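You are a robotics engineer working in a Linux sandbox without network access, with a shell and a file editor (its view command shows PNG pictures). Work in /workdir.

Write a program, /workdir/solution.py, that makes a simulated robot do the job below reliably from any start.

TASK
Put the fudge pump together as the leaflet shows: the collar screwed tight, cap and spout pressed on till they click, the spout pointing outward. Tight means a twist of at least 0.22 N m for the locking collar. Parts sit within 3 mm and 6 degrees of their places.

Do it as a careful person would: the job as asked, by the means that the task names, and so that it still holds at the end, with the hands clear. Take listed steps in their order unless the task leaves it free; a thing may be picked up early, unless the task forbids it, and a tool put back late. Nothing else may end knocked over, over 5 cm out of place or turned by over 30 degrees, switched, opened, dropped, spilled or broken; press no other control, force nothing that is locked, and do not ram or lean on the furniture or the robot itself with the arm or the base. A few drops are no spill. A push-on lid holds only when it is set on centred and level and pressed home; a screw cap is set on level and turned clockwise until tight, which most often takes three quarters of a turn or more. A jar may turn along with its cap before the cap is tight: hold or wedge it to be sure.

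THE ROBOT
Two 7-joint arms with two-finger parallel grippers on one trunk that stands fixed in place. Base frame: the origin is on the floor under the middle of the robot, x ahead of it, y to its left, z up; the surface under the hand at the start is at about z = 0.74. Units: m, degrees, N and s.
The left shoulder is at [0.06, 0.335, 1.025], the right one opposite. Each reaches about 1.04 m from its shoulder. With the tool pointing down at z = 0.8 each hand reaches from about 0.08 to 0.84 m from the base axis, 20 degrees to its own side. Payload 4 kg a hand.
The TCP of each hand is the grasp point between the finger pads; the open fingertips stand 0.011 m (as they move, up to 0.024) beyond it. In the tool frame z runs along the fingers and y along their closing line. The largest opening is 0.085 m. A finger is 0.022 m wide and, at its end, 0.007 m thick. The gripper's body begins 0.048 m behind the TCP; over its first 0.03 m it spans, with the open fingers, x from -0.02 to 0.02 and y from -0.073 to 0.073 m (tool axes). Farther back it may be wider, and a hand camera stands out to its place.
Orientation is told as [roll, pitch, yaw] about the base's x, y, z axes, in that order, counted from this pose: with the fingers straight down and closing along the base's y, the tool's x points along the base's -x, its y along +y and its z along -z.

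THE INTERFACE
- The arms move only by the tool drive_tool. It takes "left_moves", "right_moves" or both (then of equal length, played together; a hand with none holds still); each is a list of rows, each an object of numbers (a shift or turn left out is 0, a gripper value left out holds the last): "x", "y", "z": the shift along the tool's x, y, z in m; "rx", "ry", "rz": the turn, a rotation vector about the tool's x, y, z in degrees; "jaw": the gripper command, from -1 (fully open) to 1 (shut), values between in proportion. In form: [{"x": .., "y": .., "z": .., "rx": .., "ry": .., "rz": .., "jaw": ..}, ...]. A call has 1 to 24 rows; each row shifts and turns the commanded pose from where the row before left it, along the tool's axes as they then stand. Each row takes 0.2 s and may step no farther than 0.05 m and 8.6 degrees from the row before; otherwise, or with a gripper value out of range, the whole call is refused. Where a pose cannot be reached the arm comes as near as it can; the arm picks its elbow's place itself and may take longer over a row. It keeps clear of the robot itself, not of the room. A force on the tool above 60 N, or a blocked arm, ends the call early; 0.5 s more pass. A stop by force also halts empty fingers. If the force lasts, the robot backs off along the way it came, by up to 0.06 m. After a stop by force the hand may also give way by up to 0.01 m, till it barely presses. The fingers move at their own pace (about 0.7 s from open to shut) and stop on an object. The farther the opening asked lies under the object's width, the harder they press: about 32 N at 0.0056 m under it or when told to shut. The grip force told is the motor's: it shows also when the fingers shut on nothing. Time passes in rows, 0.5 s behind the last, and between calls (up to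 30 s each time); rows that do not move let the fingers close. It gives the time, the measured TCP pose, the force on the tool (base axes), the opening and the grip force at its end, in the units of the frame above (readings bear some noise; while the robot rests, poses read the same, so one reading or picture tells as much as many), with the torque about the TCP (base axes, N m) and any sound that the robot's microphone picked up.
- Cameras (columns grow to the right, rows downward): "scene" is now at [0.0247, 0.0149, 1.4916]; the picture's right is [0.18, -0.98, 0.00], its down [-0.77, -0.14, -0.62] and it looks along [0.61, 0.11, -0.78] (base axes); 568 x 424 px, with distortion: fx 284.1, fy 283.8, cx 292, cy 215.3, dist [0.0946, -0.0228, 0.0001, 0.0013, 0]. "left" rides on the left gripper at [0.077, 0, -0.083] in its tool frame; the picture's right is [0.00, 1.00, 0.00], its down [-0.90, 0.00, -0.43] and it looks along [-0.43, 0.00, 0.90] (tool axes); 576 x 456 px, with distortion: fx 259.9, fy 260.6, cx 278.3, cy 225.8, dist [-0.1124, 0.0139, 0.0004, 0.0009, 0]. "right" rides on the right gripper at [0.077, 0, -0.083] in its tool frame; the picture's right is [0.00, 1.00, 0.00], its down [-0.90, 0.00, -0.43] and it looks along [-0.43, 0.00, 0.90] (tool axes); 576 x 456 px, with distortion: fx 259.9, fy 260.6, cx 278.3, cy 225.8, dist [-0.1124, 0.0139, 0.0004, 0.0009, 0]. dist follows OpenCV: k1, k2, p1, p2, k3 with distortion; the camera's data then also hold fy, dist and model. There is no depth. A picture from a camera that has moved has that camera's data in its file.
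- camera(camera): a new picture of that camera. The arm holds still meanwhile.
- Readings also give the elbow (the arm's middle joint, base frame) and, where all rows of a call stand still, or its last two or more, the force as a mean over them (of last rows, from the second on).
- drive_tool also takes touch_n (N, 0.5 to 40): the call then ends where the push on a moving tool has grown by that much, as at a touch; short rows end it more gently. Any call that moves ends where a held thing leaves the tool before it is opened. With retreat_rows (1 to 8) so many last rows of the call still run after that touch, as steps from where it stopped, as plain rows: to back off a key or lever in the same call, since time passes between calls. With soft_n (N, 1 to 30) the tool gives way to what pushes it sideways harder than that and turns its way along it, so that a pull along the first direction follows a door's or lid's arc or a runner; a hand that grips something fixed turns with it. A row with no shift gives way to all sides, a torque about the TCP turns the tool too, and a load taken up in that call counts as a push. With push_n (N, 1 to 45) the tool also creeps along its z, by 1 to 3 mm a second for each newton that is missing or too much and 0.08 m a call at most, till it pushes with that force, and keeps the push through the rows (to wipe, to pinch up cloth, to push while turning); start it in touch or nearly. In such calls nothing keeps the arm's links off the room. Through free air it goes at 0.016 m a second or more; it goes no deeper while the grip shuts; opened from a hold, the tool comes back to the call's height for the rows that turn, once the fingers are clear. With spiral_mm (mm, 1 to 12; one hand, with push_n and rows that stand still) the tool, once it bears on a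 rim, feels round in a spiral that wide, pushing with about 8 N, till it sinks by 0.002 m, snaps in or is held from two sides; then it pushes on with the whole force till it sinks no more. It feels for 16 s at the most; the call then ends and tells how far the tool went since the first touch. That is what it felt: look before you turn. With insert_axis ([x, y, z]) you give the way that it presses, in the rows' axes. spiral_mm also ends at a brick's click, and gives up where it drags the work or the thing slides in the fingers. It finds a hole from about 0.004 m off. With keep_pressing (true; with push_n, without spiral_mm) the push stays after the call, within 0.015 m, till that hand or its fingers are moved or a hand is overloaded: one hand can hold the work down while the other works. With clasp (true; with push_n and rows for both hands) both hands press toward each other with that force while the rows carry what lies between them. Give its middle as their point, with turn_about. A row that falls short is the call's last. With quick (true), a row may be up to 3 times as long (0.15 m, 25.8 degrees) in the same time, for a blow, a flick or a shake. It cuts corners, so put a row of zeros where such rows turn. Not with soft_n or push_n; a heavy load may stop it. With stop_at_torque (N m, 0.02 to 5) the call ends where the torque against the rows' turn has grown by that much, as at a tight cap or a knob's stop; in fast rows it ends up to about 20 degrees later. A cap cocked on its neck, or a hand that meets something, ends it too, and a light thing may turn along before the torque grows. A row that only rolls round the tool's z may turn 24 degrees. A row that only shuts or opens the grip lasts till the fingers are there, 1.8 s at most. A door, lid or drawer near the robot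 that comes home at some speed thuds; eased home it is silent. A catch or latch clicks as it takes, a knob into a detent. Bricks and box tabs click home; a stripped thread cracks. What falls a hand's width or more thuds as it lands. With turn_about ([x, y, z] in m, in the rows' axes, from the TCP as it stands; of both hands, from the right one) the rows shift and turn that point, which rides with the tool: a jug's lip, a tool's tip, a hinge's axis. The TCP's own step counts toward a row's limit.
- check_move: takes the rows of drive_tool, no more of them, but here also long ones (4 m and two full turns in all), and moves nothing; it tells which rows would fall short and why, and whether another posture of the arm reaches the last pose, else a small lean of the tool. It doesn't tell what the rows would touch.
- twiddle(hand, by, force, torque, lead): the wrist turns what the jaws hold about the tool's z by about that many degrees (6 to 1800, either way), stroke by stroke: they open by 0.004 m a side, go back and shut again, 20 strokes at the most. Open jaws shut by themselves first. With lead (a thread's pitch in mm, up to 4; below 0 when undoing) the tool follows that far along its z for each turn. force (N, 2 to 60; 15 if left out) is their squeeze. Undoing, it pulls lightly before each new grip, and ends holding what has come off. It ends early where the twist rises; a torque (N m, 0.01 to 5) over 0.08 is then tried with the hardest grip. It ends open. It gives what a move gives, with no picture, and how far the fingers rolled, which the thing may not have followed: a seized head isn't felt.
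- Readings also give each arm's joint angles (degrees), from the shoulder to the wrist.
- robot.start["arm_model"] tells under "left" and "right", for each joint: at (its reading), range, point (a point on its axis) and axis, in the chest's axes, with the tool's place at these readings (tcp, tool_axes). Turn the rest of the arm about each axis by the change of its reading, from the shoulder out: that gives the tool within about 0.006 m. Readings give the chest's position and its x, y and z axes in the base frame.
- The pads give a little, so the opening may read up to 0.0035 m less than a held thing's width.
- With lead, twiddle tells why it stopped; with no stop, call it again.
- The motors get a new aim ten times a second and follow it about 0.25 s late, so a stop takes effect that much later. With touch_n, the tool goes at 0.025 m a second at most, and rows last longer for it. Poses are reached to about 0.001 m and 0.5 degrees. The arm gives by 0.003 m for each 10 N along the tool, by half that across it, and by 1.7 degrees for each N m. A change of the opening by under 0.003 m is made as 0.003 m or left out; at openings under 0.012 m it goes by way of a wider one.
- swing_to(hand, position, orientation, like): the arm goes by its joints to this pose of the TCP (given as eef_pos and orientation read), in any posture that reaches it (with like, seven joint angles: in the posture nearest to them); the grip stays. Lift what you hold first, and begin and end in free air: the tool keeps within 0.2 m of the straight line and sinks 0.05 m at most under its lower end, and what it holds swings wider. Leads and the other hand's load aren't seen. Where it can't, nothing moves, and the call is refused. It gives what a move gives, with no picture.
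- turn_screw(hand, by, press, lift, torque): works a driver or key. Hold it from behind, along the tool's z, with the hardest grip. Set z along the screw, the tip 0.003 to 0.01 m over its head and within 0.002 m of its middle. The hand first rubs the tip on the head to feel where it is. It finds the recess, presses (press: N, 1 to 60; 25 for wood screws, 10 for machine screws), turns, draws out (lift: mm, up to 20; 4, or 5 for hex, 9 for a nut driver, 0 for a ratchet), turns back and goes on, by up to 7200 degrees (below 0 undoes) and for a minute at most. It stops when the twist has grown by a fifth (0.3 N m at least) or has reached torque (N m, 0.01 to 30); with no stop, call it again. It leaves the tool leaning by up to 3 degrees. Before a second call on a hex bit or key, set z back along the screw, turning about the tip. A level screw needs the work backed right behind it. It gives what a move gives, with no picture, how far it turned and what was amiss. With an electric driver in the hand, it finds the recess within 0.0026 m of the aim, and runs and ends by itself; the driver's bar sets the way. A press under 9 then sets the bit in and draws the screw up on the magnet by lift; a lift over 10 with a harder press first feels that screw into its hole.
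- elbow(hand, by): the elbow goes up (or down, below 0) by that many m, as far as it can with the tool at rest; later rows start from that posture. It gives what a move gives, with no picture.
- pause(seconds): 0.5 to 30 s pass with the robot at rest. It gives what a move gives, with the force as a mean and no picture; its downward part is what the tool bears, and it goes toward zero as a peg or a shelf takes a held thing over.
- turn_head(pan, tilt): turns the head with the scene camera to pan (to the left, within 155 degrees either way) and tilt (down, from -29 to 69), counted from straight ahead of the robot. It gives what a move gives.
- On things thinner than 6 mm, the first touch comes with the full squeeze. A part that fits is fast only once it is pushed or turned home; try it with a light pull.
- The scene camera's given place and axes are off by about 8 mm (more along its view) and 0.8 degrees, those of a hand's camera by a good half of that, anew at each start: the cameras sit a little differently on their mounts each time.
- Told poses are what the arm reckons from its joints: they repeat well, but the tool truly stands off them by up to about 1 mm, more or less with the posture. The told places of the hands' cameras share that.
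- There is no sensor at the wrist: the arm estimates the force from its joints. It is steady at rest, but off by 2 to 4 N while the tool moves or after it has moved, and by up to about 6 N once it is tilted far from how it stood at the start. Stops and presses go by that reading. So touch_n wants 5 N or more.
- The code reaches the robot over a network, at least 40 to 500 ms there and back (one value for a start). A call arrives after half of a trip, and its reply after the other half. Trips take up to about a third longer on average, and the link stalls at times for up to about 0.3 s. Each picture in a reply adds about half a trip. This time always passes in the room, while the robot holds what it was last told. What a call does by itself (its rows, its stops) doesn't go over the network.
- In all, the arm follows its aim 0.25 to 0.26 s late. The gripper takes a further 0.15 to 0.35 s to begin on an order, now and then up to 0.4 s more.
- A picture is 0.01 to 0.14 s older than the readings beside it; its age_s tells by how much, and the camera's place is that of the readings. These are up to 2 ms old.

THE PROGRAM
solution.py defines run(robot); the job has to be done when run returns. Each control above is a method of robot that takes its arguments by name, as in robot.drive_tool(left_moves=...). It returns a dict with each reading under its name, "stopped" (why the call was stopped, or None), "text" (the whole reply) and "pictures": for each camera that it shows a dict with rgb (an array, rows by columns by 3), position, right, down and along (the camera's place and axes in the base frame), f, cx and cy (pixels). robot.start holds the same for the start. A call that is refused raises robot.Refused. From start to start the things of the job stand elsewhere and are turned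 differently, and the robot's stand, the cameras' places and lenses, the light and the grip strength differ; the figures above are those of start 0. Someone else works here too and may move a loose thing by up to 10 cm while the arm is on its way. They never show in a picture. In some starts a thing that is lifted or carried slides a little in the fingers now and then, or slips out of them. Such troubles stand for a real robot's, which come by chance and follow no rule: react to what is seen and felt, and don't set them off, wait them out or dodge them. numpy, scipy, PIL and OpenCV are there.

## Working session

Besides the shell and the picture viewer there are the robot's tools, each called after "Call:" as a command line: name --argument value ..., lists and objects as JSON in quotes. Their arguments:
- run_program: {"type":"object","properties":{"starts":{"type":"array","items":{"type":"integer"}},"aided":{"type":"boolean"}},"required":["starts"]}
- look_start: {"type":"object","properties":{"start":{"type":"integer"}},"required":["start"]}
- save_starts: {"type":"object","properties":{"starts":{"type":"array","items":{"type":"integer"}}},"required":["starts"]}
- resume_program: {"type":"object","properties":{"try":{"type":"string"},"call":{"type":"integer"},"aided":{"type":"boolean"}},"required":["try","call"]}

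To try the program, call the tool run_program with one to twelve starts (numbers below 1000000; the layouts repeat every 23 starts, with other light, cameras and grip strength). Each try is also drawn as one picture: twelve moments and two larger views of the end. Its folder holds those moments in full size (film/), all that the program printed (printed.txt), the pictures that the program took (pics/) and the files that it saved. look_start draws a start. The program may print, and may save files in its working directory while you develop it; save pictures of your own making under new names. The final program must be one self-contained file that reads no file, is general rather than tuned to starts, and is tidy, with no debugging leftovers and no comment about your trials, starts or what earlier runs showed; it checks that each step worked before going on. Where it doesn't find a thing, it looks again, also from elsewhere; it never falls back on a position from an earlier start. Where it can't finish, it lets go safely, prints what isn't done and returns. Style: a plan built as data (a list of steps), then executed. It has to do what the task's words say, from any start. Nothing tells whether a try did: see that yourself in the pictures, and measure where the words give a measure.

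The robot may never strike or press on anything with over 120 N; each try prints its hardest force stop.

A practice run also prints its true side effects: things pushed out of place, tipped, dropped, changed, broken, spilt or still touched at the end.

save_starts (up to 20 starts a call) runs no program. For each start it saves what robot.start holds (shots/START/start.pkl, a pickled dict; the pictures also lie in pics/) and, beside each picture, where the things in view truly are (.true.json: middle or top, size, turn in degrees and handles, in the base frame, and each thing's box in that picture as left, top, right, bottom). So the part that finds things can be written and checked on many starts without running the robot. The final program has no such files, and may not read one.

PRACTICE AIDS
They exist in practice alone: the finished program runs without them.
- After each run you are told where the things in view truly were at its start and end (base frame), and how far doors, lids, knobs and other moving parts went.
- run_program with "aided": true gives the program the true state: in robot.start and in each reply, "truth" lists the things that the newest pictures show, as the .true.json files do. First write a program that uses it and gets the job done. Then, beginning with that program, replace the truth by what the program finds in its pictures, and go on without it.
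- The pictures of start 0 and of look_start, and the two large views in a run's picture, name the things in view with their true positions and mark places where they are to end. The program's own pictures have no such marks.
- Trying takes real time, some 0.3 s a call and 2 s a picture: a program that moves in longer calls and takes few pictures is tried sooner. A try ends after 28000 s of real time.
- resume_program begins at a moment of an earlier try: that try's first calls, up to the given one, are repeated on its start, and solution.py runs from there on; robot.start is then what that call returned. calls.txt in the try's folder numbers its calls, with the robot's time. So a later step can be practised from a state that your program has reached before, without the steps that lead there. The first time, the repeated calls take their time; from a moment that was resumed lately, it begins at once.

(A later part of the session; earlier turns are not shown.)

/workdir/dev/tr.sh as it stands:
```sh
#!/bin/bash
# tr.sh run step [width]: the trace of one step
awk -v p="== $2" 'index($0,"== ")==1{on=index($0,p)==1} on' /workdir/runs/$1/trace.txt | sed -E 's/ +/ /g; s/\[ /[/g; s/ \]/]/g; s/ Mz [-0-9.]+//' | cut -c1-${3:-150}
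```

Call:
run_program --starts '[4012,4013,4014,4015,4016,4017,4018,4019,4020,4021,4022,4024]' --aided true

```text
start 4012: the program ran to its end; ended at 1262 s after 780 calls; force stops 0; side effects: none; picture: runs/036_start4012/film.png
truly, at the start (base frame, m): pump spring middle [0.753, 0.192, 0.765], turned 167.0 degrees; pump plunger middle [0.571, 0.101, 0.752], turned 180.0 degrees; pump cover middle [0.508, 0.358, 0.758], turned -46.0 degrees; portion ring middle [0.462, -0.292, 0.747], turned 159.0 degrees; portion ring middle [0.486, -0.009, 0.747], turned -165.0 degrees; small valve ball middle [0.545, -0.017, 0.747], turned 81.0 degrees; locking collar middle [0.831, -0.094, 0.757], turned -2.0 degrees; plunger cap middle [0.466, -0.213, 0.757], turned -44.0 degrees; pump spout middle [0.75, -0.248, 0.756], turned 12.0 degrees; pump body middle [0.65, 0.088, 0.798], turned -90.0 degrees; small drying board middle [0.65, -0.145, 0.772], turned -90.0 degrees; large drying board middle [0.612, 0.312, 0.751], turned -89.0 degrees
truly, at the end (base frame, m): pump plunger middle [0.493, 0.105, 0.752], turned -66.0 degrees; pump cover middle [0.508, 0.358, 0.758], turned -46.0 degrees; portion ring middle [0.462, -0.292, 0.747], turned 159.0 degrees; portion ring middle [0.486, -0.009, 0.747], turned -165.0 degrees; locking collar middle [0.831, -0.094, 0.757], turned -2.0 degrees; plunger cap middle [0.466, -0.213, 0.757], turned -44.0 degrees; large drying board middle [0.612, 0.312, 0.751], turned -89.0 degrees
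put the plunger in: the plunger stopped 48.0 mm short of its seat
put the plunger in: the plunger stopped 45.9 mm short of its seat
put the plunger in: the plunger stopped 42.9 mm short of its seat
put the plunger in: the plunger stopped 41.0 mm short of its seat
put the plunger in: the plunger stopped 43.7 mm short of its seat
put the plunger in: the plunger has swung round in the fingers
put the plunger in: the plunger stopped 42.7 mm short of its seat
put the plunger in: the plunger stopped 42.8 mm short of its seat
put the plunger in: the plunger stopped 43.8 mm short of its seat
put the plunger in: the plunger stopped 43.0 mm short of its seat
Not done: put the plunger in; make room round the pump; put the cover on; screw the collar on tight; put the first ring on; put the second ring on; press the cap on; press the spout on, pointing outward

start 4013: the program ran to its end; ended at 1764 s after 1064 calls; force stops 0; side effects: none; picture: runs/036_start4013/film.png
truly, at the start (base frame, m): large valve ball middle [0.429, -0.433, 0.749], turned -11.0 degrees; pump spring middle [0.451, 0.124, 0.765], turned -126.0 degrees; pump plunger middle [0.76, 0.167, 0.799], turned -172.0 degrees; pump cover middle [0.731, 0.277, 0.759], turned 0.0 degrees; portion ring middle [0.816, -0.366, 0.747], turned 15.0 degrees; portion ring middle [0.526, -0.423, 0.747], turned -80.0 degrees; small valve ball middle [0.755, -0.294, 0.747], turned 165.0 degrees; locking collar middle [0.453, -0.179, 0.757], turned 103.0 degrees; plunger cap middle [0.429, -0.257, 0.757], turned -80.0 degrees; pump spout middle [0.647, -0.337, 0.759], turned 149.0 degrees; pump body middle [0.65, -0.062, 0.798], turned -90.0 degrees; large drying board middle [0.645, 0.184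, 0.751], turned -91.0 degrees
truly, at the end (base frame, m): pump cover middle [0.652, -0.053, 0.849], turned -90.0 degrees; portion ring middle [0.652, -0.047, 0.899], turned -107.0 degrees; small valve ball middle [0.652, -0.093, 0.841], turned 106.0 degrees; locking collar middle [0.652, -0.047, 0.861], turned 141.0 degrees; plunger cap middle [0.651, -0.047, 0.932], turned -91.0 degrees; pump spout middle [0.652, -0.117, 0.879], turned -90.0 degrees
The pump is put together.

start 4014: the program ran to its end; ended at 2188 s after 1257 calls; force stops 0; side effects: none; picture: runs/036_start4014/film.png
truly, at the start (base frame, m): large valve ball middle [0.495, 0.003, 0.749], turned -13.0 degrees; pump spring middle [0.753, -0.073, 0.765], turned 79.0 degrees; pump plunger middle [0.768, 0.179, 0.752], turned -85.0 degrees; pump cover middle [0.65, 0.309, 0.762], turned -72.0 degrees; portion ring middle [0.466, -0.199, 0.747], turned 127.0 degrees; portion ring middle [0.497, -0.277, 0.747], turned -68.0 degrees; small valve ball middle [0.587, -0.405, 0.747], turned -132.0 degrees; locking collar middle [0.52, -0.068, 0.757], turned 60.0 degrees; plunger cap middle [0.645, -0.407, 0.757], turned -97.0 degrees; pump spout middle [0.674, -0.274, 0.762], turned -26.0 degrees; large drying board middle [0.59, 0.228, 0.751], turned -90.0 degrees; pump body middle [0.65, -0.012, 0.798], turned -90.0 degrees; small drying board middle [0.65, -0.245, 0.772], turned -90.0 degrees
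truly, at the end (base frame, m): pump cover middle [0.652, -0.007, 0.849], turned -90.0 degrees; portion ring middle [0.652, -0.001, 0.899], turned 104.0 degrees; locking collar middle [0.652, 0.0, 0.861], turned 39.0 degrees; plunger cap middle [0.652, -0.001, 0.932], turned -148.0 degrees; pump spout middle [0.652, -0.07, 0.879], turned -90.0 degrees; large drying board middle [0.59, 0.228, 0.751], turned -90.0 degrees
put the plunger in: the plunger is not seen in its place
put the second ring on: the fingers did not shut on the second ring as they should
The pump is put together.

start 4015: the program ran to its end; ended at 1716 s after 1059 calls; force stops 0; side effects: none; picture: runs/036_start4015/film.png
truly, at the start (base frame, m): large valve ball middle [0.581, -0.249, 0.757], turned 0.0 degrees; pump spring middle [0.633, 0.138, 0.765], turned -67.0 degrees; pump plunger middle [0.443, 0.231, 0.799], turned -123.0 degrees; pump cover middle [0.751, 0.382, 0.759], turned -118.0 degrees; portion ring middle [0.508, 0.091, 0.747], turned 120.0 degrees; portion ring middle [0.772, -0.219, 0.747], turned -74.0 degrees; small valve ball middle [0.735, 0.029, 0.747], turned 92.0 degrees; locking collar middle [0.776, -0.146, 0.757], turned 5.0 degrees; plunger cap middle [0.483, -0.084, 0.757], turned -129.0 degrees; pump spout middle [0.726, -0.266, 0.752], turned -67.0 degrees; small drying board middle [0.637, -0.167, 0.772], turned -86.0 degrees; pump body middle [0.65, 0.038, 0.798], turned -90.0 degrees; large drying board middle [0.664, 0.295, 0.751], turned -93.0 degrees
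truly, at the end (base frame, m): pump cover middle [0.654, 0.048, 0.849], turned -95.0 degrees; portion ring middle [0.654, 0.054, 0.885], turned 105.0 degrees; portion ring middle [0.654, 0.054, 0.899], turned -49.0 degrees; locking collar middle [0.654, 0.054, 0.861], turned 7.0 degrees; plunger cap middle [0.654, 0.053, 0.932], turned 154.0 degrees; pump spout middle [0.648, -0.016, 0.879], turned -95.0 degrees; large drying board middle [0.664, 0.295, 0.751], turned -93.0 degrees
The pump is put together.

start 4016: the program ran to its end; ended at 1783 s after 1106 calls; force stops 0; side effects: none; picture: runs/036_start4016/film.png
truly, at the start (base frame, m): large valve ball middle [0.493, 0.011, 0.749], turned -101.0 degrees; pump spring middle [0.759, 0.235, 0.765], turned -8.0 degrees; pump plunger middle [0.537, 0.103, 0.799], turned 9.0 degrees; pump cover middle [0.601, 0.425, 0.765], turned -57.0 degrees; portion ring middle [0.76, -0.321, 0.747], turned -145.0 degrees; portion ring middle [0.497, -0.099, 0.747], turned -16.0 degrees; locking collar middle [0.625, -0.026, 0.763], turned -126.0 degrees; plunger cap middle [0.661, -0.153, 0.764], turned -136.0 degrees; pump spout middle [0.799, -0.201, 0.751], turned 49.0 degrees; pump body middle [0.65, 0.088, 0.798], turned -90.0 degrees; large drying board middle [0.596, 0.363, 0.751], turned -110.0 degrees; small drying board middle [0.65, -0.145, 0.772], turned -90.0 degrees; fudge pump leaflet middle [0.908, 0.144, 0.873], turned -94.0 degrees
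truly, at the end (base frame, m): pump cover middle [0.654, 0.101, 0.849], turned -98.0 degrees; portion ring middle [0.655, 0.107, 0.885], turned -126.0 degrees; portion ring middle [0.655, 0.107, 0.899], turned 32.0 degrees; locking collar middle [0.655, 0.107, 0.861], turned -168.0 degrees; plunger cap middle [0.654, 0.107, 0.932], turned -52.0 degrees; pump spout middle [0.646, 0.038, 0.879], turned -97.0 degrees; large drying board middle [0.596, 0.363, 0.751], turned -110.0 degrees
The pump is put together.

start 4017: the program ran to its end; ended at 1689 s after 1056 calls; force stops 0; side effects: none; picture: runs/036_start4017/film.png
truly, at the start (base frame, m): large valve ball middle [0.475, -0.089, 0.749], turned 134.0 degrees; pump spring middle [0.815, 0.056, 0.765], turned 172.0 degrees; pump plunger middle [0.556, 0.194, 0.799], turned 168.0 degrees; pump cover middle [0.668, 0.449, 0.759], turned 63.0 degrees; portion ring middle [0.695, -0.138, 0.755], turned 159.0 degrees; portion ring middle [0.802, -0.261, 0.753], turned 44.0 degrees; small valve ball middle [0.558, 0.03, 0.747], turned -89.0 degrees; locking collar middle [0.682, -0.228, 0.765], turned -168.0 degrees; plunger cap middle [0.585, -0.134, 0.757], turned 56.0 degrees; pump spout middle [0.58, -0.036, 0.751], turned -174.0 degrees; small drying board middle [0.717, -0.19, 0.772], turned -90.0 degrees; pump body middle [0.7, 0.038, 0.798], turned -90.0 degrees; large drying board middle [0.721, 0.327, 0.751], turned -72.0 degrees
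truly, at the end (base frame, m): pump cover middle [0.704, 0.043, 0.849], turned -91.0 degrees; portion ring middle [0.703, 0.049, 0.885], turned 164.0 degrees; portion ring middle [0.702, 0.049, 0.899], turned 99.0 degrees; locking collar middle [0.703, 0.049, 0.861], turned 88.0 degrees; plunger cap middle [0.702, 0.049, 0.932], turned -38.0 degrees; pump spout middle [0.702, -0.021, 0.879], turned -90.0 degrees
The pump is put together.

start 4018: the program ran to its end; ended at 1824 s after 1095 calls; force stops 1, the hardest at 60 N; side effects: none; picture: runs/036_start4018/film.png
truly, at the start (base frame, m): large valve ball middle [0.669, -0.247, 0.757], turned 136.0 degrees; pump spring middle [0.801, 0.211, 0.756], turned 57.0 degrees; pump plunger middle [0.461, 0.197, 0.799], turned -130.0 degrees; pump cover middle [0.726, 0.407, 0.763], turned -9.0 degrees; portion ring middle [0.646, -0.129, 0.755], turned -119.0 degrees; portion ring middle [0.605, -0.312, 0.752], turned 121.0 degrees; small valve ball middle [0.618, -0.361, 0.747], turned 28.0 degrees; locking collar middle [0.717, -0.374, 0.757], turned -170.0 degrees; plunger cap middle [0.813, -0.237, 0.757], turned 121.0 degrees; pump spout middle [0.511, -0.107, 0.751], turned -92.0 degrees; pump body middle [0.65, 0.038, 0.798], turned -90.0 degrees; small drying board middle [0.65, -0.195, 0.772], turned -90.0 degrees; large drying board middle [0.692, 0.326, 0.751], turned -91.0 degrees
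truly, at the end (base frame, m): pump cover middle [0.653, 0.045, 0.849], turned -92.0 degrees; portion ring middle [0.653, 0.051, 0.885], turned -125.0 degrees; portion ring middle [0.654, 0.051, 0.899], turned 109.0 degrees; locking collar middle [0.653, 0.051, 0.861], turned 159.0 degrees; plunger cap middle [0.653, 0.05, 0.932], turned 137.0 degrees; pump spout middle [0.651, -0.019, 0.879], turned -92.0 degrees
The pump is put together.

start 4019: the program ran to its end; ended at 1678 s after 1107 calls; force stops 0; side effects: none; picture: runs/036_start4019/film.png
truly, at the start (base frame, m): large valve ball middle [0.553, -0.356, 0.749], turned 107.0 degrees; pump spring middle [0.751, 0.184, 0.765], turned 92.0 degrees; pump plunger middle [0.551, 0.118, 0.799], turned 8.0 degrees; pump cover middle [0.551, 0.411, 0.762], turned 2.0 degrees; portion ring middle [0.528, 0.018, 0.747], turned 89.0 degrees; portion ring middle [0.562, -0.263, 0.752], turned -45.0 degrees; locking collar middle [0.769, 0.006, 0.757], turned 173.0 degrees; plunger cap middle [0.896, -0.179, 0.757], turned 95.0 degrees; pump spout middle [0.675, -0.308, 0.752], turned 124.0 degrees; pump body middle [0.65, 0.088, 0.798], turned -90.0 degrees; small drying board middle [0.64, -0.161, 0.772], turned -86.0 degrees; large drying board middle [0.563, 0.31, 0.751], turned -104.0 degrees
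truly, at the end (base frame, m): pump cover middle [0.65, 0.095, 0.849], turned -91.0 degrees; locking collar middle [0.65, 0.101, 0.861], turned -67.0 degrees; plunger cap middle [0.65, 0.1, 0.932], turned 152.0 degrees; pump spout middle [0.651, 0.031, 0.879], turned -89.0 degrees; large drying board middle [0.563, 0.31, 0.751], turned -104.0 degrees
put the cover on: the cover stopped 11.2 mm short of its seat
screw the collar on tight: the collar is not where it was
The pump is put together.

start 4020: the program ran to its end; ended at 1502 s after 1031 calls; force stops 0; side effects: none; picture: runs/036_start4020/film.png
truly, at the start (base frame, m): large valve ball middle [0.768, -0.424, 0.749], turned -36.0 degrees; pump spring middle [0.574, 0.043, 0.765], turned 17.0 degrees; pump plunger middle [0.782, -0.113, 0.799], turned -33.0 degrees; pump cover middle [0.514, 0.308, 0.761], turned -139.0 degrees; portion ring middle [0.494, -0.185, 0.747], turned 44.0 degrees; portion ring middle [0.619, -0.207, 0.755], turned -149.0 degrees; small valve ball middle [0.628, -0.376, 0.755], turned -119.0 degrees; locking collar middle [0.78, 0.032, 0.757], turned 70.0 degrees; plunger cap middle [0.505, -0.073, 0.757], turned -99.0 degrees; pump spout middle [0.649, -0.454, 0.751], turned -151.0 degrees; small drying board middle [0.634, -0.3, 0.772], turned -93.0 degrees; pump body middle [0.65, -0.062, 0.798], turned -90.0 degrees; large drying board middle [0.592, 0.214, 0.751], turned -73.0 degrees
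truly, at the end (base frame, m): pump plunger middle [0.651, -0.048, 0.871], turned -123.0 degrees; pump cover middle [0.651, -0.053, 0.849], turned -91.0 degrees; portion ring middle [0.651, -0.047, 0.899], turned 72.0 degrees; portion ring middle [0.651, -0.047, 0.885], turned 154.0 degrees; small valve ball middle [0.651, -0.093, 0.841], turned -97.0 degrees; locking collar middle [0.651, -0.047, 0.861], turned 5.0 degrees; plunger cap middle [0.651, -0.048, 0.932], turned -124.0 degrees; pump spout middle [0.651, -0.117, 0.879], turned -90.0 degrees; small drying board middle [0.634, -0.3, 0.772], turned -93.0 degrees; large drying board middle [0.592, 0.214, 0.751], turned -73.0 degrees
The pump is put together.

start 4021: the program ran to its end; ended at 1620 s after 1108 calls; force stops 0; side effects: none; picture: runs/036_start4021/film.png
truly, at the start (base frame, m): large valve ball middle [0.747, 0.111, 0.749], turned -143.0 degrees; pump spring middle [0.755, 0.197, 0.765], turned -119.0 degrees; pump plunger middle [0.526, 0.162, 0.799], turned -114.0 degrees; pump cover middle [0.579, 0.365, 0.761], turned 0.0 degrees; portion ring middle [0.481, -0.252, 0.747], turned 15.0 degrees; portion ring middle [0.806, -0.169, 0.747], turned -54.0 degrees; small valve ball middle [0.535, -0.011, 0.747], turned -146.0 degrees; locking collar middle [0.752, 0.037, 0.757], turned 11.0 degrees; plunger cap middle [0.446, 0.048, 0.757], turned 125.0 degrees; pump spout middle [0.669, -0.36, 0.751], turned -138.0 degrees; small drying board middle [0.65, -0.195, 0.772], turned -90.0 degrees; large drying board middle [0.65, 0.285, 0.751], turned -90.0 degrees; pump body middle [0.65, 0.038, 0.798], turned -90.0 degrees
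truly, at the end (base frame, m): pump cover middle [0.654, 0.049, 0.849], turned -93.0 degrees; portion ring middle [0.653, 0.055, 0.899], turned 34.0 degrees; portion ring middle [0.653, 0.055, 0.885], turned -34.0 degrees; locking collar middle [0.653, 0.055, 0.861], turned -77.0 degrees; plunger cap middle [0.653, 0.055, 0.932], turned 79.0 degrees; pump spout middle [0.651, -0.015, 0.879], turned -92.0 degrees; large drying board middle [0.65, 0.285, 0.751], turned -90.0 degrees
The pump is put together.

start 4022: the program ran to its end; ended at 1631 s after 1044 calls; force stops 0; side effects: none; picture: runs/036_start4022/film.png
truly, at the start (base frame, m): large valve ball middle [0.698, -0.199, 0.757], turned 165.0 degrees; pump spring middle [0.689, 0.084, 0.765], turned 14.0 degrees; pump plunger middle [0.552, -0.018, 0.799], turned -169.0 degrees; pump cover middle [0.544, 0.288, 0.763], turned -11.0 degrees; portion ring middle [0.538, -0.093, 0.747], turned 28.0 degrees; portion ring middle [0.697, -0.354, 0.755], turned -68.0 degrees; small valve ball middle [0.676, -0.455, 0.747], turned -155.0 degrees; locking collar middle [0.52, -0.453, 0.757], turned -94.0 degrees; plunger cap middle [0.765, -0.009, 0.757], turned 18.0 degrees; pump spout middle [0.613, -0.256, 0.755], turned 164.0 degrees; large drying board middle [0.543, 0.192, 0.751], turned -79.0 degrees; pump body middle [0.65, -0.062, 0.798], turned -90.0 degrees; small drying board middle [0.703, -0.309, 0.772], turned -87.0 degrees; fudge pump leaflet middle [0.922, -0.074, 0.873], turned -86.0 degrees
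truly, at the end (base frame, m): pump cover middle [0.651, -0.052, 0.849], turned -93.0 degrees; portion ring middle [0.651, -0.045, 0.899], turned 5.0 degrees; portion ring middle [0.651, -0.045, 0.885], turned -153.0 degrees; locking collar middle [0.651, -0.045, 0.861], turned -86.0 degrees; plunger cap middle [0.651, -0.045, 0.932], turned 10.0 degrees; pump spout middle [0.647, -0.115, 0.879], turned -94.0 degrees; large drying board middle [0.543, 0.192, 0.751], turned -79.0 degrees
The pump is put together.

start 4024: the program ran to its end; ended at 1882 s after 1095 calls; force stops 0; side effects: none; picture: runs/036_start4024/film.png
truly, at the start (base frame, m): large valve ball middle [0.585, 0.094, 0.749], turned 9.0 degrees; pump spring middle [0.464, -0.006, 0.765], turned -109.0 degrees; pump plunger middle [0.493, 0.103, 0.799], turned -162.0 degrees; pump cover middle [0.644, 0.353, 0.761], turned -106.0 degrees; portion ring middle [0.493, -0.147, 0.747], turned 172.0 degrees; portion ring middle [0.68, -0.191, 0.755], turned -109.0 degrees; small valve ball middle [0.58, -0.392, 0.747], turned -87.0 degrees; locking collar middle [0.697, -0.357, 0.762], turned 139.0 degrees; plunger cap middle [0.504, -0.07, 0.757], turned -116.0 degrees; pump spout middle [0.779, -0.034, 0.751], turned -121.0 degrees; small drying board middle [0.684, -0.227, 0.772], turned -92.0 degrees; pump body middle [0.65, -0.012, 0.798], turned -90.0 degrees
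truly, at the end (base frame, m): pump plunger middle [0.651, 0.001, 0.871], turned 110.0 degrees; pump cover middle [0.651, -0.006, 0.849], turned -91.0 degrees; portion ring middle [0.652, 0.0, 0.899], turned -171.0 degrees; portion ring middle [0.652, 0.0, 0.885], turned 158.0 degrees; small valve ball middle [0.651, -0.046, 0.841], turned -168.0 degrees; locking collar middle [0.652, 0.0, 0.861], turned 108.0 degrees; plunger cap middle [0.651, 0.001, 0.932], turned -130.0 degrees; pump spout middle [0.65, -0.07, 0.879], turned -91.0 degrees
The pump is put together.
```

```bash
cd /workdir && dev/tr.sh 036_start4012 "put the plunger" 200 | grep -v " swing \|picture\|searched" | cut -c1-190 | head -130
```

```text
== put the plunger in 251
 refit plunger err [2.2 -0.5 0.3] tilt 94.8/96 
 picking plunger aside=False left cost 7.9 swivel 0 w 11.5 lean 75 bearing -87 0.4s
 265 t392 l drive 1 jaw [520. 168.4 1010.2] F [-0.3 -0.4 -1.9] w 23.2 
 refit plunger err [1.9 -0.6 0.6] tilt 94.6/96 
 273 t402 l drive 2 {'touch_n': 10} [576. 40.8 791.6] F [-1.4 -0.7 -0.1] w 23.2 
 275 t405 l drive 6 {'touch_n': 8} [576.1 49.5 767.5] F [-1.7 -2.6 -0.5] w 23.2 
 277 t408 l drive 1 jaw [576. 49.1 768.] F [-1.8 -2.5 -0.3] w 11.5 
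 279 t410 l drive 4 [575.8 49. 798.4] F [-1.6 -1.5 -1.9] w 11.5 
 sight_load plunger err [0.2 1.9 6.9] tilt 0.4/0 like 0.22 held [-100.4 -0. 47.1] 74.7 
 290 t426 l drive 4 [649.9 109.5 973.6] F [5.2 -0.7 -2.9] w 11.5 
 sight_load plunger err [-0.3 2.9 5.4] tilt 1.2/1 like 0.27 held [-101.5 -0.1 47.7] 73.5 
 294 t430 l drive 1 [649.9 106.9 972.6] F [4.9 0.6 -0.8] w 11.5 
 296 t432 l drive 1 [649.8 106.5 972.6] F [5.7 -0.1 1.3] w 11.5 
 298 t434 l drive 1 [650.2 106.9 972.5] F [5.7 -0.8 2.6] w 11.5 
 300 t435 l drive 1 [649.9 107.2 972.4] F [5.7 0. 5.4] w 11.5 
 302 t438 l drive 19 {'touch_n': 7} [649.3 107.4 972.5] F [4.3 -0.8 -2.2] w 11.5 stopped in row 4 (left): TOUCH 
 above 49.9 
 304 t456 l drive 2 {'push_n': 8, 'spiral_mm': 3, 'T': [(-2.0, 0.757), (-90.0, 0.798)]} [649.2 105.7 970.8] F [6. -0.1 5.5] w 11.5 
 above 48.0 
 SETBACK the plunger stopped 48.0 mm short of its seat
 307 t459 l drive 3 [648. 105. 996.] F [4.9 -0.9 -4.1] w 11.5 
 sight_load plunger err [0.7 1.5 4.2] tilt 1.0/3 like 0.21 held [-101.6 -0.1 46.4] 74.6 
 314 t466 l drive 3 [652.2 104.1 975.3] F [4.9 0.2 -4.2] w 11.5 
 sight_load plunger err [0.8 1.3 3.9] tilt 0.1/2 like 0.24 held [-101.7 -0.1 46.3] 74.7 
 318 t470 l drive 1 [652. 105.3 970.2] F [5.9 -1.5 -3.4] w 11.5 
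 320 t472 l drive 18 {'touch_n': 7} [652. 105.2 970.] F [5.8 -1.7 -1.8] w 11.5 stopped in row 3 (left): TOUCH 
 above 47.7 
 322 t490 l drive 2 {'push_n': 8, 'spiral_mm': 3, 'T': [(-2.0, 0.757), (-90.0, 0.798)]} [650.8 108.1 968.2] F [6.6 -3.2 5.2] w 11.5 
 above 45.9 
 324 t492 l drive 1 [650.6 108.5 968.4] F [6.1 -2.2 0.3] w 11.5 
 326 t494 l drive 1 [650.1 109.2 968.6] F [5.9 -1.4 -3.1] w 11.5 
 above 0.9 
 SETBACK the plunger stopped 45.9 mm short of its seat
 329 t497 l drive 3 [649.8 108.8 999.7] F [4.9 0.4 -3.4] w 11.5 
 sight_load plunger err [0.4 -2.6 0.9] tilt 95.5/97 like 0.27 held [-100.9 -0.1 48.1] 74.1 
 338 t511 l drive 2 [449.4 84.8 807.5] F [-0.8 -2. -0.3] w 11.5 
 340 t516 l drive 15 {'touch_n': 7} [449.2 85.2 767.] F [-2.4 -0.4 5.4] w 11.5 
 342 t518 l drive 1 [449.3 85.1 767.3] F [-1.6 -1.3 -0.3] w 11.5 
 above 0.4 
 344 t520 l drive 1 jaw [449.4 85. 767.5] F [-2. -1.6 0.4] w 23.5 
 346 t523 l drive 5 [449.2 68.5 809.6] F [-1.5 -1.7 -1.1] w 23.5 
 353 t533 l drive 1 jaw [437.7 192.2 895.2] F [-0.6 -1.5 0.4] w 85.1 
 refit plunger err [3.2 0.1 0.1] tilt 96.6/96 
 picking plunger aside=False right cost 7.4 swivel 0 w 11.5 lean 90 bearing -87 1.0s
 365 t549 r drive 1 jaw [359.5 -467.9 1019.5] F [-0.6 -0.8 -0.1] w 23.5 
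 refit plunger err [2.5 0.1 -0.9] tilt 96.7/96 
 376 t571 r drive 2 {'touch_n': 10} [454. 108. 792.5] F [-1.1 0.6 1.2] w 23.5 
 378 t574 r drive 5 {'touch_n': 8} [453.3 110.4 767.3] F [-0.1 0.9 3.2] w 23.5 
 380 t576 r drive 1 jaw [453.4 110.7 767.8] F [-0.3 0.9 3.2] w 11.5 
 382 t579 r drive 4 [453.5 111.2 797.6] F [-0.9 1.1 -1.1] w 11.5 
 sight_load plunger err [-0.3 4.3 0.6] tilt 5.0/0 like 0.26 held [-86.5 0.2 28.8] 85.0 
 393 t603 r drive 3 [650.8 65.2 953.] F [-1.5 1.2 0.7] w 11.5 
 395 t605 r drive 1 [650.6 66. 954.5] F [-0.2 0.6 -0.1] w 11.5 
 397 t607 r drive 1 [650.2 65.9 953.1] F [-0.2 -0.5 0.3] w 11.5 
 sight_load plunger err [0.2 4. -0.4] tilt 0.0/4 like 0.26 held [-86.6 0.2 28.6] 85.1 
 401 t610 r drive 1 [649.9 66.1 948.9] F [0.2 0.9 0.1] w 11.5 
 403 t612 r drive 1 [651.4 65.8 948.9] F [0.6 0.7 1.4] w 11.5 
 405 t614 r drive 1 [649.9 66.2 948.2] F [0.2 0.4 1.4] w 11.5 
 407 t616 r drive 1 [650.1 66.1 948.3] F [0.2 0.4 1.4] w 11.5 
 409 t618 r drive 18 {'touch_n': 7} [650. 66.1 945.] F [-0.9 1. 2.8] w 11.5 stopped in row 5 (right): TOUCH 
 above 44.3 
 411 t637 r drive 2 {'push_n': 8, 'spiral_mm': 3, 'T': [(-2.0, 0.757), (-90.0, 0.798)]} [649. 64.1 943.6] F [2.8 -1.4 11.7] w 11.5 
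 above 42.9 
 413 t639 r drive 1 [646.7 65.8 943.6] F [2. -1. 3.6] w 11.5 
 SETBACK the plunger stopped 42.9 mm short of its seat
 416 t642 r drive 4 [645.8 65.9 972.4] F [-0.2 1.3 -0.6] w 11.5 
 sight_load plunger err [-0.3 4.5 -0.9] tilt 0.8/1 like 0.24 held [-86.4 0.2 29.5] 84.4 
 423 t649 r drive 3 [651. 66.6 953.9] F [0.3 0.4 0.6] w 11.5 
 sight_load plunger err [-0.2 5.2 -1.1] tilt 0.1/2 like 0.25 held [-86.3 0.2 30.] 84.0 
 427 t652 r drive 1 [650.8 66.4 948.8] F [0.3 0.4 0.6] w 11.5 
 429 t655 r drive 18 {'touch_n': 7} [650.5 66.4 944.1] F [0.5 1.5 2.] w 11.5 stopped in row 5 (right): TOUCH 
 above 43.2 
 431 t673 r drive 2 {'push_n': 8, 'spiral_mm': 3, 'T': [(-2.0, 0.757), (-90.0, 0.798)]} [650.7 64.5 941.9] F [-1.1 1.6 9.3] w 11.5 
 above 41.0 
 433 t675 r drive 1 [651.3 64. 942.2] F [-1.6 2.7 4.5] w 11.5 
 435 t678 r drive 1 [651.6 63.5 944.1] F [0.3 0.3 1.6] w 11.5 
 above 1.6 
 SETBACK the plunger stopped 41.0 mm short of its seat
 438 t682 r drive 4 [652. 62.5 973.8] F [-0.1 0.8 0.6] w 11.5 
 sight_load plunger err [-0.6 2.8 -3.8] tilt 96.3/95 like 0.27 held [-85.9 0.2 29.7] 84.2 
 447 t704 r drive 2 [489.6 67.3 810.3] F [-0.7 -0.2 -0.1] w 11.5 
 449 t709 r drive 15 {'touch_n': 7} [490.3 67.7 766.5] F [-0.4 0.7 0.5] w 11.5 
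 451 t711 r drive 1 jaw [490.3 67.7 766.4] F [-0.3 0.7 0.4] w 23.5 
 453 t714 r drive 5 [490. 58.1 810.3] F [-0.7 0.7 1.4] w 23.5 
 refit plunger err [3.1 -0.5 -0.4] tilt 95.1/96 
 picking plunger aside=False right cost 7.9 swivel 0 w 11.5 lean 90 bearing -87 0.7s
 471 t743 r drive 1 jaw [360.3 -468.1 1019.7] F [-0.6 1.2 1.2] w 23.5 
 refit plunger err [3.4 -0.6 0.9] tilt 93.8/96 
 482 t764 r drive 2 {'touch_n': 10} [494.9 65.8 793.] F [-0.6 0.7 1.7] w 23.2 
 484 t766 r drive 1 {'touch_n': 10} [496.3 65.1 792.6] F [-0.4 0.2 0.7] w 23.2 
 486 t768 r drive 1 {'touch_n': 10} [496.1 66.2 793.7] F [-0.4 -0.4 0.4] w 23.5 
 488 t770 r drive 1 {'touch_n': 10} [496.3 65.1 792.7] F [0.3 0.3 0.8] w 23.5 
 490 t773 r drive 5 {'touch_n': 8} [496.2 67.4 768.1] F [-0.5 -0.1 0.5] w 23.5 
 492 t775 r drive 1 jaw [496.3 67.6 768.5] F [-0.6 -0.1 0.4] w 11.5 
 494 t777 r drive 3 [496.7 67.5 798.2] F [-1. 0.3 0.] w 11.5 
 sight_load plunger err [0. -1.5 1.8] tilt 0.9/3 like 0.26 held [-85.8 0. 16.] 90.9 
 503 t799 r drive 3 [656. 69.7 950.3] F [0.6 0.9 0.7] w 11.5 
 sight_load plunger err [-0.1 -1.4 1.3] tilt 0.2/2 like 0.27 held [-85.8 0. 15.4] 91.2 
 507 t803 r drive 1 [655.5 70.6 945.4] F [0. 1.2 1.2] w 11.5 
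 509 t804 r drive 1 [656.1 69.4 945.4] F [-0.2 0.8 0.6] w 11.5 
 511 t806 r drive 1 [656. 69.5 945.3] F [-0.7 0.4 1.2] w 11.5 
 513 t808 r drive 1 [655.7 70.3 946.1] F [0.7 1.1 0.6] w 11.5 
 515 t811 r drive 18 {'touch_n': 7} [655.8 70.5 942.5] F [-0.5 0.8 1.8] w 11.5 stopped in row 4 (right): TOUCH 
 above 45.0 
 517 t829 r drive 2 {'push_n': 8, 'spiral_mm': 3, 'T': [(-2.0, 0.757), (-90.0, 0.798)]} [653.5 73.5 941.2] F [2.3 -0.4 8.1] w 11.5 
 above 43.7 
 519 t831 r drive 1 [652.8 74.1 941.] F [2.4 0.4 5.] w 11.5 
 521 t833 r drive 1 [652.3 74.4 941.1] F [1.2 0.3 2.5] w 11.5 
 above 0.0 
 SETBACK the plunger stopped 43.7 mm short of its seat
 524 t836 r drive 3 [652.3 74.3 971.3] F [-0.1 0.4 -0.1] w 11.5 
 sight_load plunger err [-0.1 1.3 0.2] tilt 0.2/3 like 0.25 held [-85.7 -0. 16.1] 91.0 
 533 t847 r drive 3 [647.2 70.9 949.9] F [-0.1 -0.1 0.3] w 11.5 
 535 t849 r drive 1 [646.9 70.8 951.] F [0.1 1.1 0.3] w 11.5 
 sight_load plunger err [-1.8 -1.9 5.2] tilt 15.9/3 like 0.30 held [-78.2 -0.5 -4.6] 107.0 
 SETBACK the plunger has swung round in the fingers
 540 t854 r drive 3 [646.7 70.1 981.1] F [-0.5 0.9 0.5] w 11.5 
 sight_load plunger err [-1.9 1.4 0.7] tilt 91.2/84 like 0.21 held [-83.4 -0.5 3.] 102.2 
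 551 t871 r drive 3 [466.9 117.3 810.8] F [-0.8 0.6 0.1] w 11.5 
 553 t876 r drive 15 {'touch_n': 7} [466.3 118.1 770.] F [-1. 0.8 3.7] w 11.5 
 555 t878 r drive 1 jaw [466.2 117.9 770.1] F [-0.6 0.6 0.] w 23.5 
 557 t881 r drive 5 [470.4 114.4 812.] F [-1.4 -0.3 0.] w 23.5 
 refit plunger err [0.7 0.5 -1.4] tilt 96.3/96 
 picking plunger aside=False left cost 10.9 swivel -35 w 11.5 lean 82 bearing 149 1.0s
 576 t910 l drive 1 jaw [497.2 178.2 997.5] F [0.6 -1. -1.4] w 24.1 
 refit plunger err [0.3 -0.2 -2.1] tilt 97.0/96 
 584 t926 l drive 2 {'touch_n': 10} [454.8 124.1 790.1] F [1.1 -0.4 0.3] w 24.1 
 586 t928 l drive 1 {'touch_n': 10} [456.1 124.9 789.5] F [0.6 -1.4 -0.2] w 24.1 
 588 t930 l drive 1 {'touch_n': 10} [456. 124.9 790.6] F [1. -1.5 -1.7] w 24.1 
```

```bash
cd /workdir && dev/tr.sh 036_start4014 "put the plunger" 200 | grep -v " swing \|picture\|searched" | cut -c1-190 | head -70; grep -h -B3 -A3 "60 N\|too hard\|force on the tool" runs/036_start4018/trace.txt | cut -c1-250 | head -20
```

```text
== put the plunger in 245
 refit plunger err [-0.2 -0.3 0.7] tilt 95.8/96 
 picking plunger aside=False left cost 7.4 swivel 0 w 11.5 lean 105 bearing -1 0.8s
 260 t477 l drive 1 jaw [592.6 281. 918.1] F [-1.2 -0.8 1.5] w 23.2 
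 refit plunger err [-0.2 -0.3 0.5] tilt 95.6/96 
 270 t496 l drive 2 {'touch_n': 10} [809.3 177.7 792.1] F [-0.5 -1.8 2.4] w 23.2 
 272 t498 l drive 1 {'touch_n': 10} [808.1 178.1 792.7] F [-0.4 -1.3 0.6] w 23.2 
 274 t501 l drive 5 {'touch_n': 8} [812.4 177.8 767.8] F [-0.2 0.1 2.9] w 23.2 
 276 t504 l drive 1 jaw [812.4 177.5 767.1] F [0.4 -0.9 2.9] w 11.6 
 278 t507 l drive 4 [812.4 179. 796.9] F [-0.7 -0.4 -1.1] w 11.6 
 SETBACK swing_to was refused: it found no way there; nothing moved
 sight_load plunger err [14. 8.7 5.4] tilt 29.3/0 like 0.28 held [-102.9 -0.1 39.7] 75.5 
 290 t530 l drive 5 [639.6 -7.4 974.8] F [-2.8 -3.3 -2.] w 11.6 
 sight_load plunger err [15.3 8.5 -3.5] tilt 0.1/30 like 0.19 held [-102.9 -0.1 39.5] 75.7 
 294 t534 l drive 1 [639.2 -6.8 969.5] F [-1.3 -2. -0.6] w 11.6 
 296 t537 l drive 1 [639.4 -6.8 968.7] F [-1.7 -2.3 -0.7] w 11.6 
 298 t539 l drive 1 [638.6 -6.7 970.2] F [-2.6 -2.9 -1.6] w 11.6 
 300 t542 l drive 1 [639.6 -5.5 969.4] F [-3.7 -2.4 -1.7] w 11.6 
 302 t548 l drive 18 {'touch_n': 7} [637.4 -6.9 916.2] F [-1.3 -3.1 1.3] w 11.6 
 above -5.5 
 above -5.5 
 304 t550 l drive 1 [638.2 -6.8 917.3] F [-2.8 -3.3 -1.1] w 11.6 
 above 1.6 
 306 t553 l drive 1 jaw [638.2 -6.8 917.6] F [-1.6 -2.7 -0.4] w 23.6 
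 308 t556 l drive 5 [600.8 -28.8 928.7] F [-0.4 -1.6 -3.] w 23.6 
 315 t573 l drive 1 jaw [604.1 26.3 894.8] F [-0.5 -1.5 2.2] w 85.1 
 sight_seat plunger score 0.10 None 
 SETBACK the plunger is not seen in its place
 sight_seat plunger score 0.13 None 
 refit plunger err [0.7 1.7 -1.1] tilt 97.5/96 
 refit plunger err [-0.6 1.2 -1.2] tilt 94.7/96 
 picking plunger aside=False right cost 7.3 swivel 0 w 11.5 lean 82 bearing -169 0.9s
 366 t646 r drive 1 jaw [360.1 -467.2 1020.] F [1.6 -1.7 0.6] w 23.2 
 refit plunger err [-0.4 0.7 -0.7] tilt 94.8/96 
 377 t668 r drive 2 {'touch_n': 10} [462.6 0.3 792.4] F [2.4 -0.1 2.] w 23.2 
 379 t671 r drive 1 {'touch_n': 10} [462.3 0.6 791.3] F [2.3 -0.2 2.1] w 23.2 
 381 t674 r drive 5 {'touch_n': 8} [468.4 1. 766.5] F [1.1 -0.4 1.9] w 23.2 
 383 t676 r drive 1 [467.9 2. 767.6] F [1.1 -1.4 1.5] w 23.2 
 385 t679 r drive 1 jaw [466.9 1.9 767.6] F [1.3 -1.6 1.4] w 12.0 
 387 t682 r drive 4 [467.4 1.4 798.] F [0.8 -0.4 -1.4] w 12.0 
 sight_load plunger err [-0.9 1.1 0.3] tilt 0.1/1 like 0.23 held [-102.8 -0.1 35.3] 82.0 
 397 t700 r drive 3 [653.2 -20.1 971.6] F [3. -2.3 -2.5] w 12.0 
 sight_load plunger err [-1.2 1.8 0.9] tilt 0.1/2 like 0.21 held [-102.7 -0.1 35.7] 81.7 
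 401 t705 r drive 1 [653.4 -20.5 966.4] F [2.1 -1.6 -1.] w 12.0 
 403 t708 r drive 18 {'touch_n': 7} [653.1 -19.3 959.5] F [2.9 -1.4 -1.6] w 12.0 stopped in row 6 (right): TOUCH 
 above 41.1 
 405 t730 r drive 2 {'push_n': 8, 'spiral_mm': 3, 'T': [(60.0, 0.757), (-90.0, 0.798)]} [653.8 -17.9 918.] F [-0.6 -2.5 6.8] w 11.6 
 above -0.8 
 407 t733 r drive 1 [654. -17.8 918.1] F [1.2 -2.8 1.3] w 11.6 
 409 t736 r drive 1 jaw [653.9 -17.9 918.] F [3.8 -2. -2.] w 23.6 
 411 t739 r drive 5 [661.9 -62.6 923.1] F [4.3 0.8 -2.] w 23.6 
 418 t755 r drive 1 jaw [604.2 -25.5 894.9] F [1. -0.7 2.3] w 85.1 
 sight_seat plunger score 0.53 dz 1.3 yaw 0.0 err [-1.2 -0.2 1.1] tilt 0.0/0 
  679 t1148 l drive 1   [655.3  50.7 889.1] F [ 0.3 -0.2  0. ] Mz 0.18 w 63.3   
  681 t1151 l drive 1   [654.6  50.5 888.3] F [ 0.5 -0.6 -0.1] Mz 0.02 w 63.3   
  683 t1154 l drive 1 jaw  [654.   50.  888.3] F [-1.  -2.1  0.2] Mz 0.02 w 38.7   
  685 t1158 l drive 5  {'push_n': 30, 'T': [(-77.0, 0.862), (-91.0, 0.798)]} [654.4  49.6 887.3] F [-0.6 -2.2  0.3] Mz 0.06 w 38.4 stopped in row 5 (left): the force on the tool passed its limit at 60 N (the readings are   
  686 t1163 l drive 24  {'push_n': 30, 'stop_at_torque': 0.28, 'T': [(166.0, 0.861), (-91.0, 0.798)]} [652.8  49.7 886.6] F [-3.  -1.8  1.4] Mz 0.21 w 38.7 stopped in row 24 (left): TORQUE  
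  687 t1165 l drive 5  {'push_n': 30, 'T': [(166.0, 0.861), (-91.0, 0.798)]} [652.8  49.6 886.6] F [-10.    3.4  28.7] Mz 0.17 w 38.7   
  688 t1166 l drive 1  {'push_n': 30, 'T': [(163.0, 0.861), (-91.0, 0.798)]} [652.8  49.7 886.6] F [-9.5  1.  29.1] Mz 0.44 w 38.7   
```

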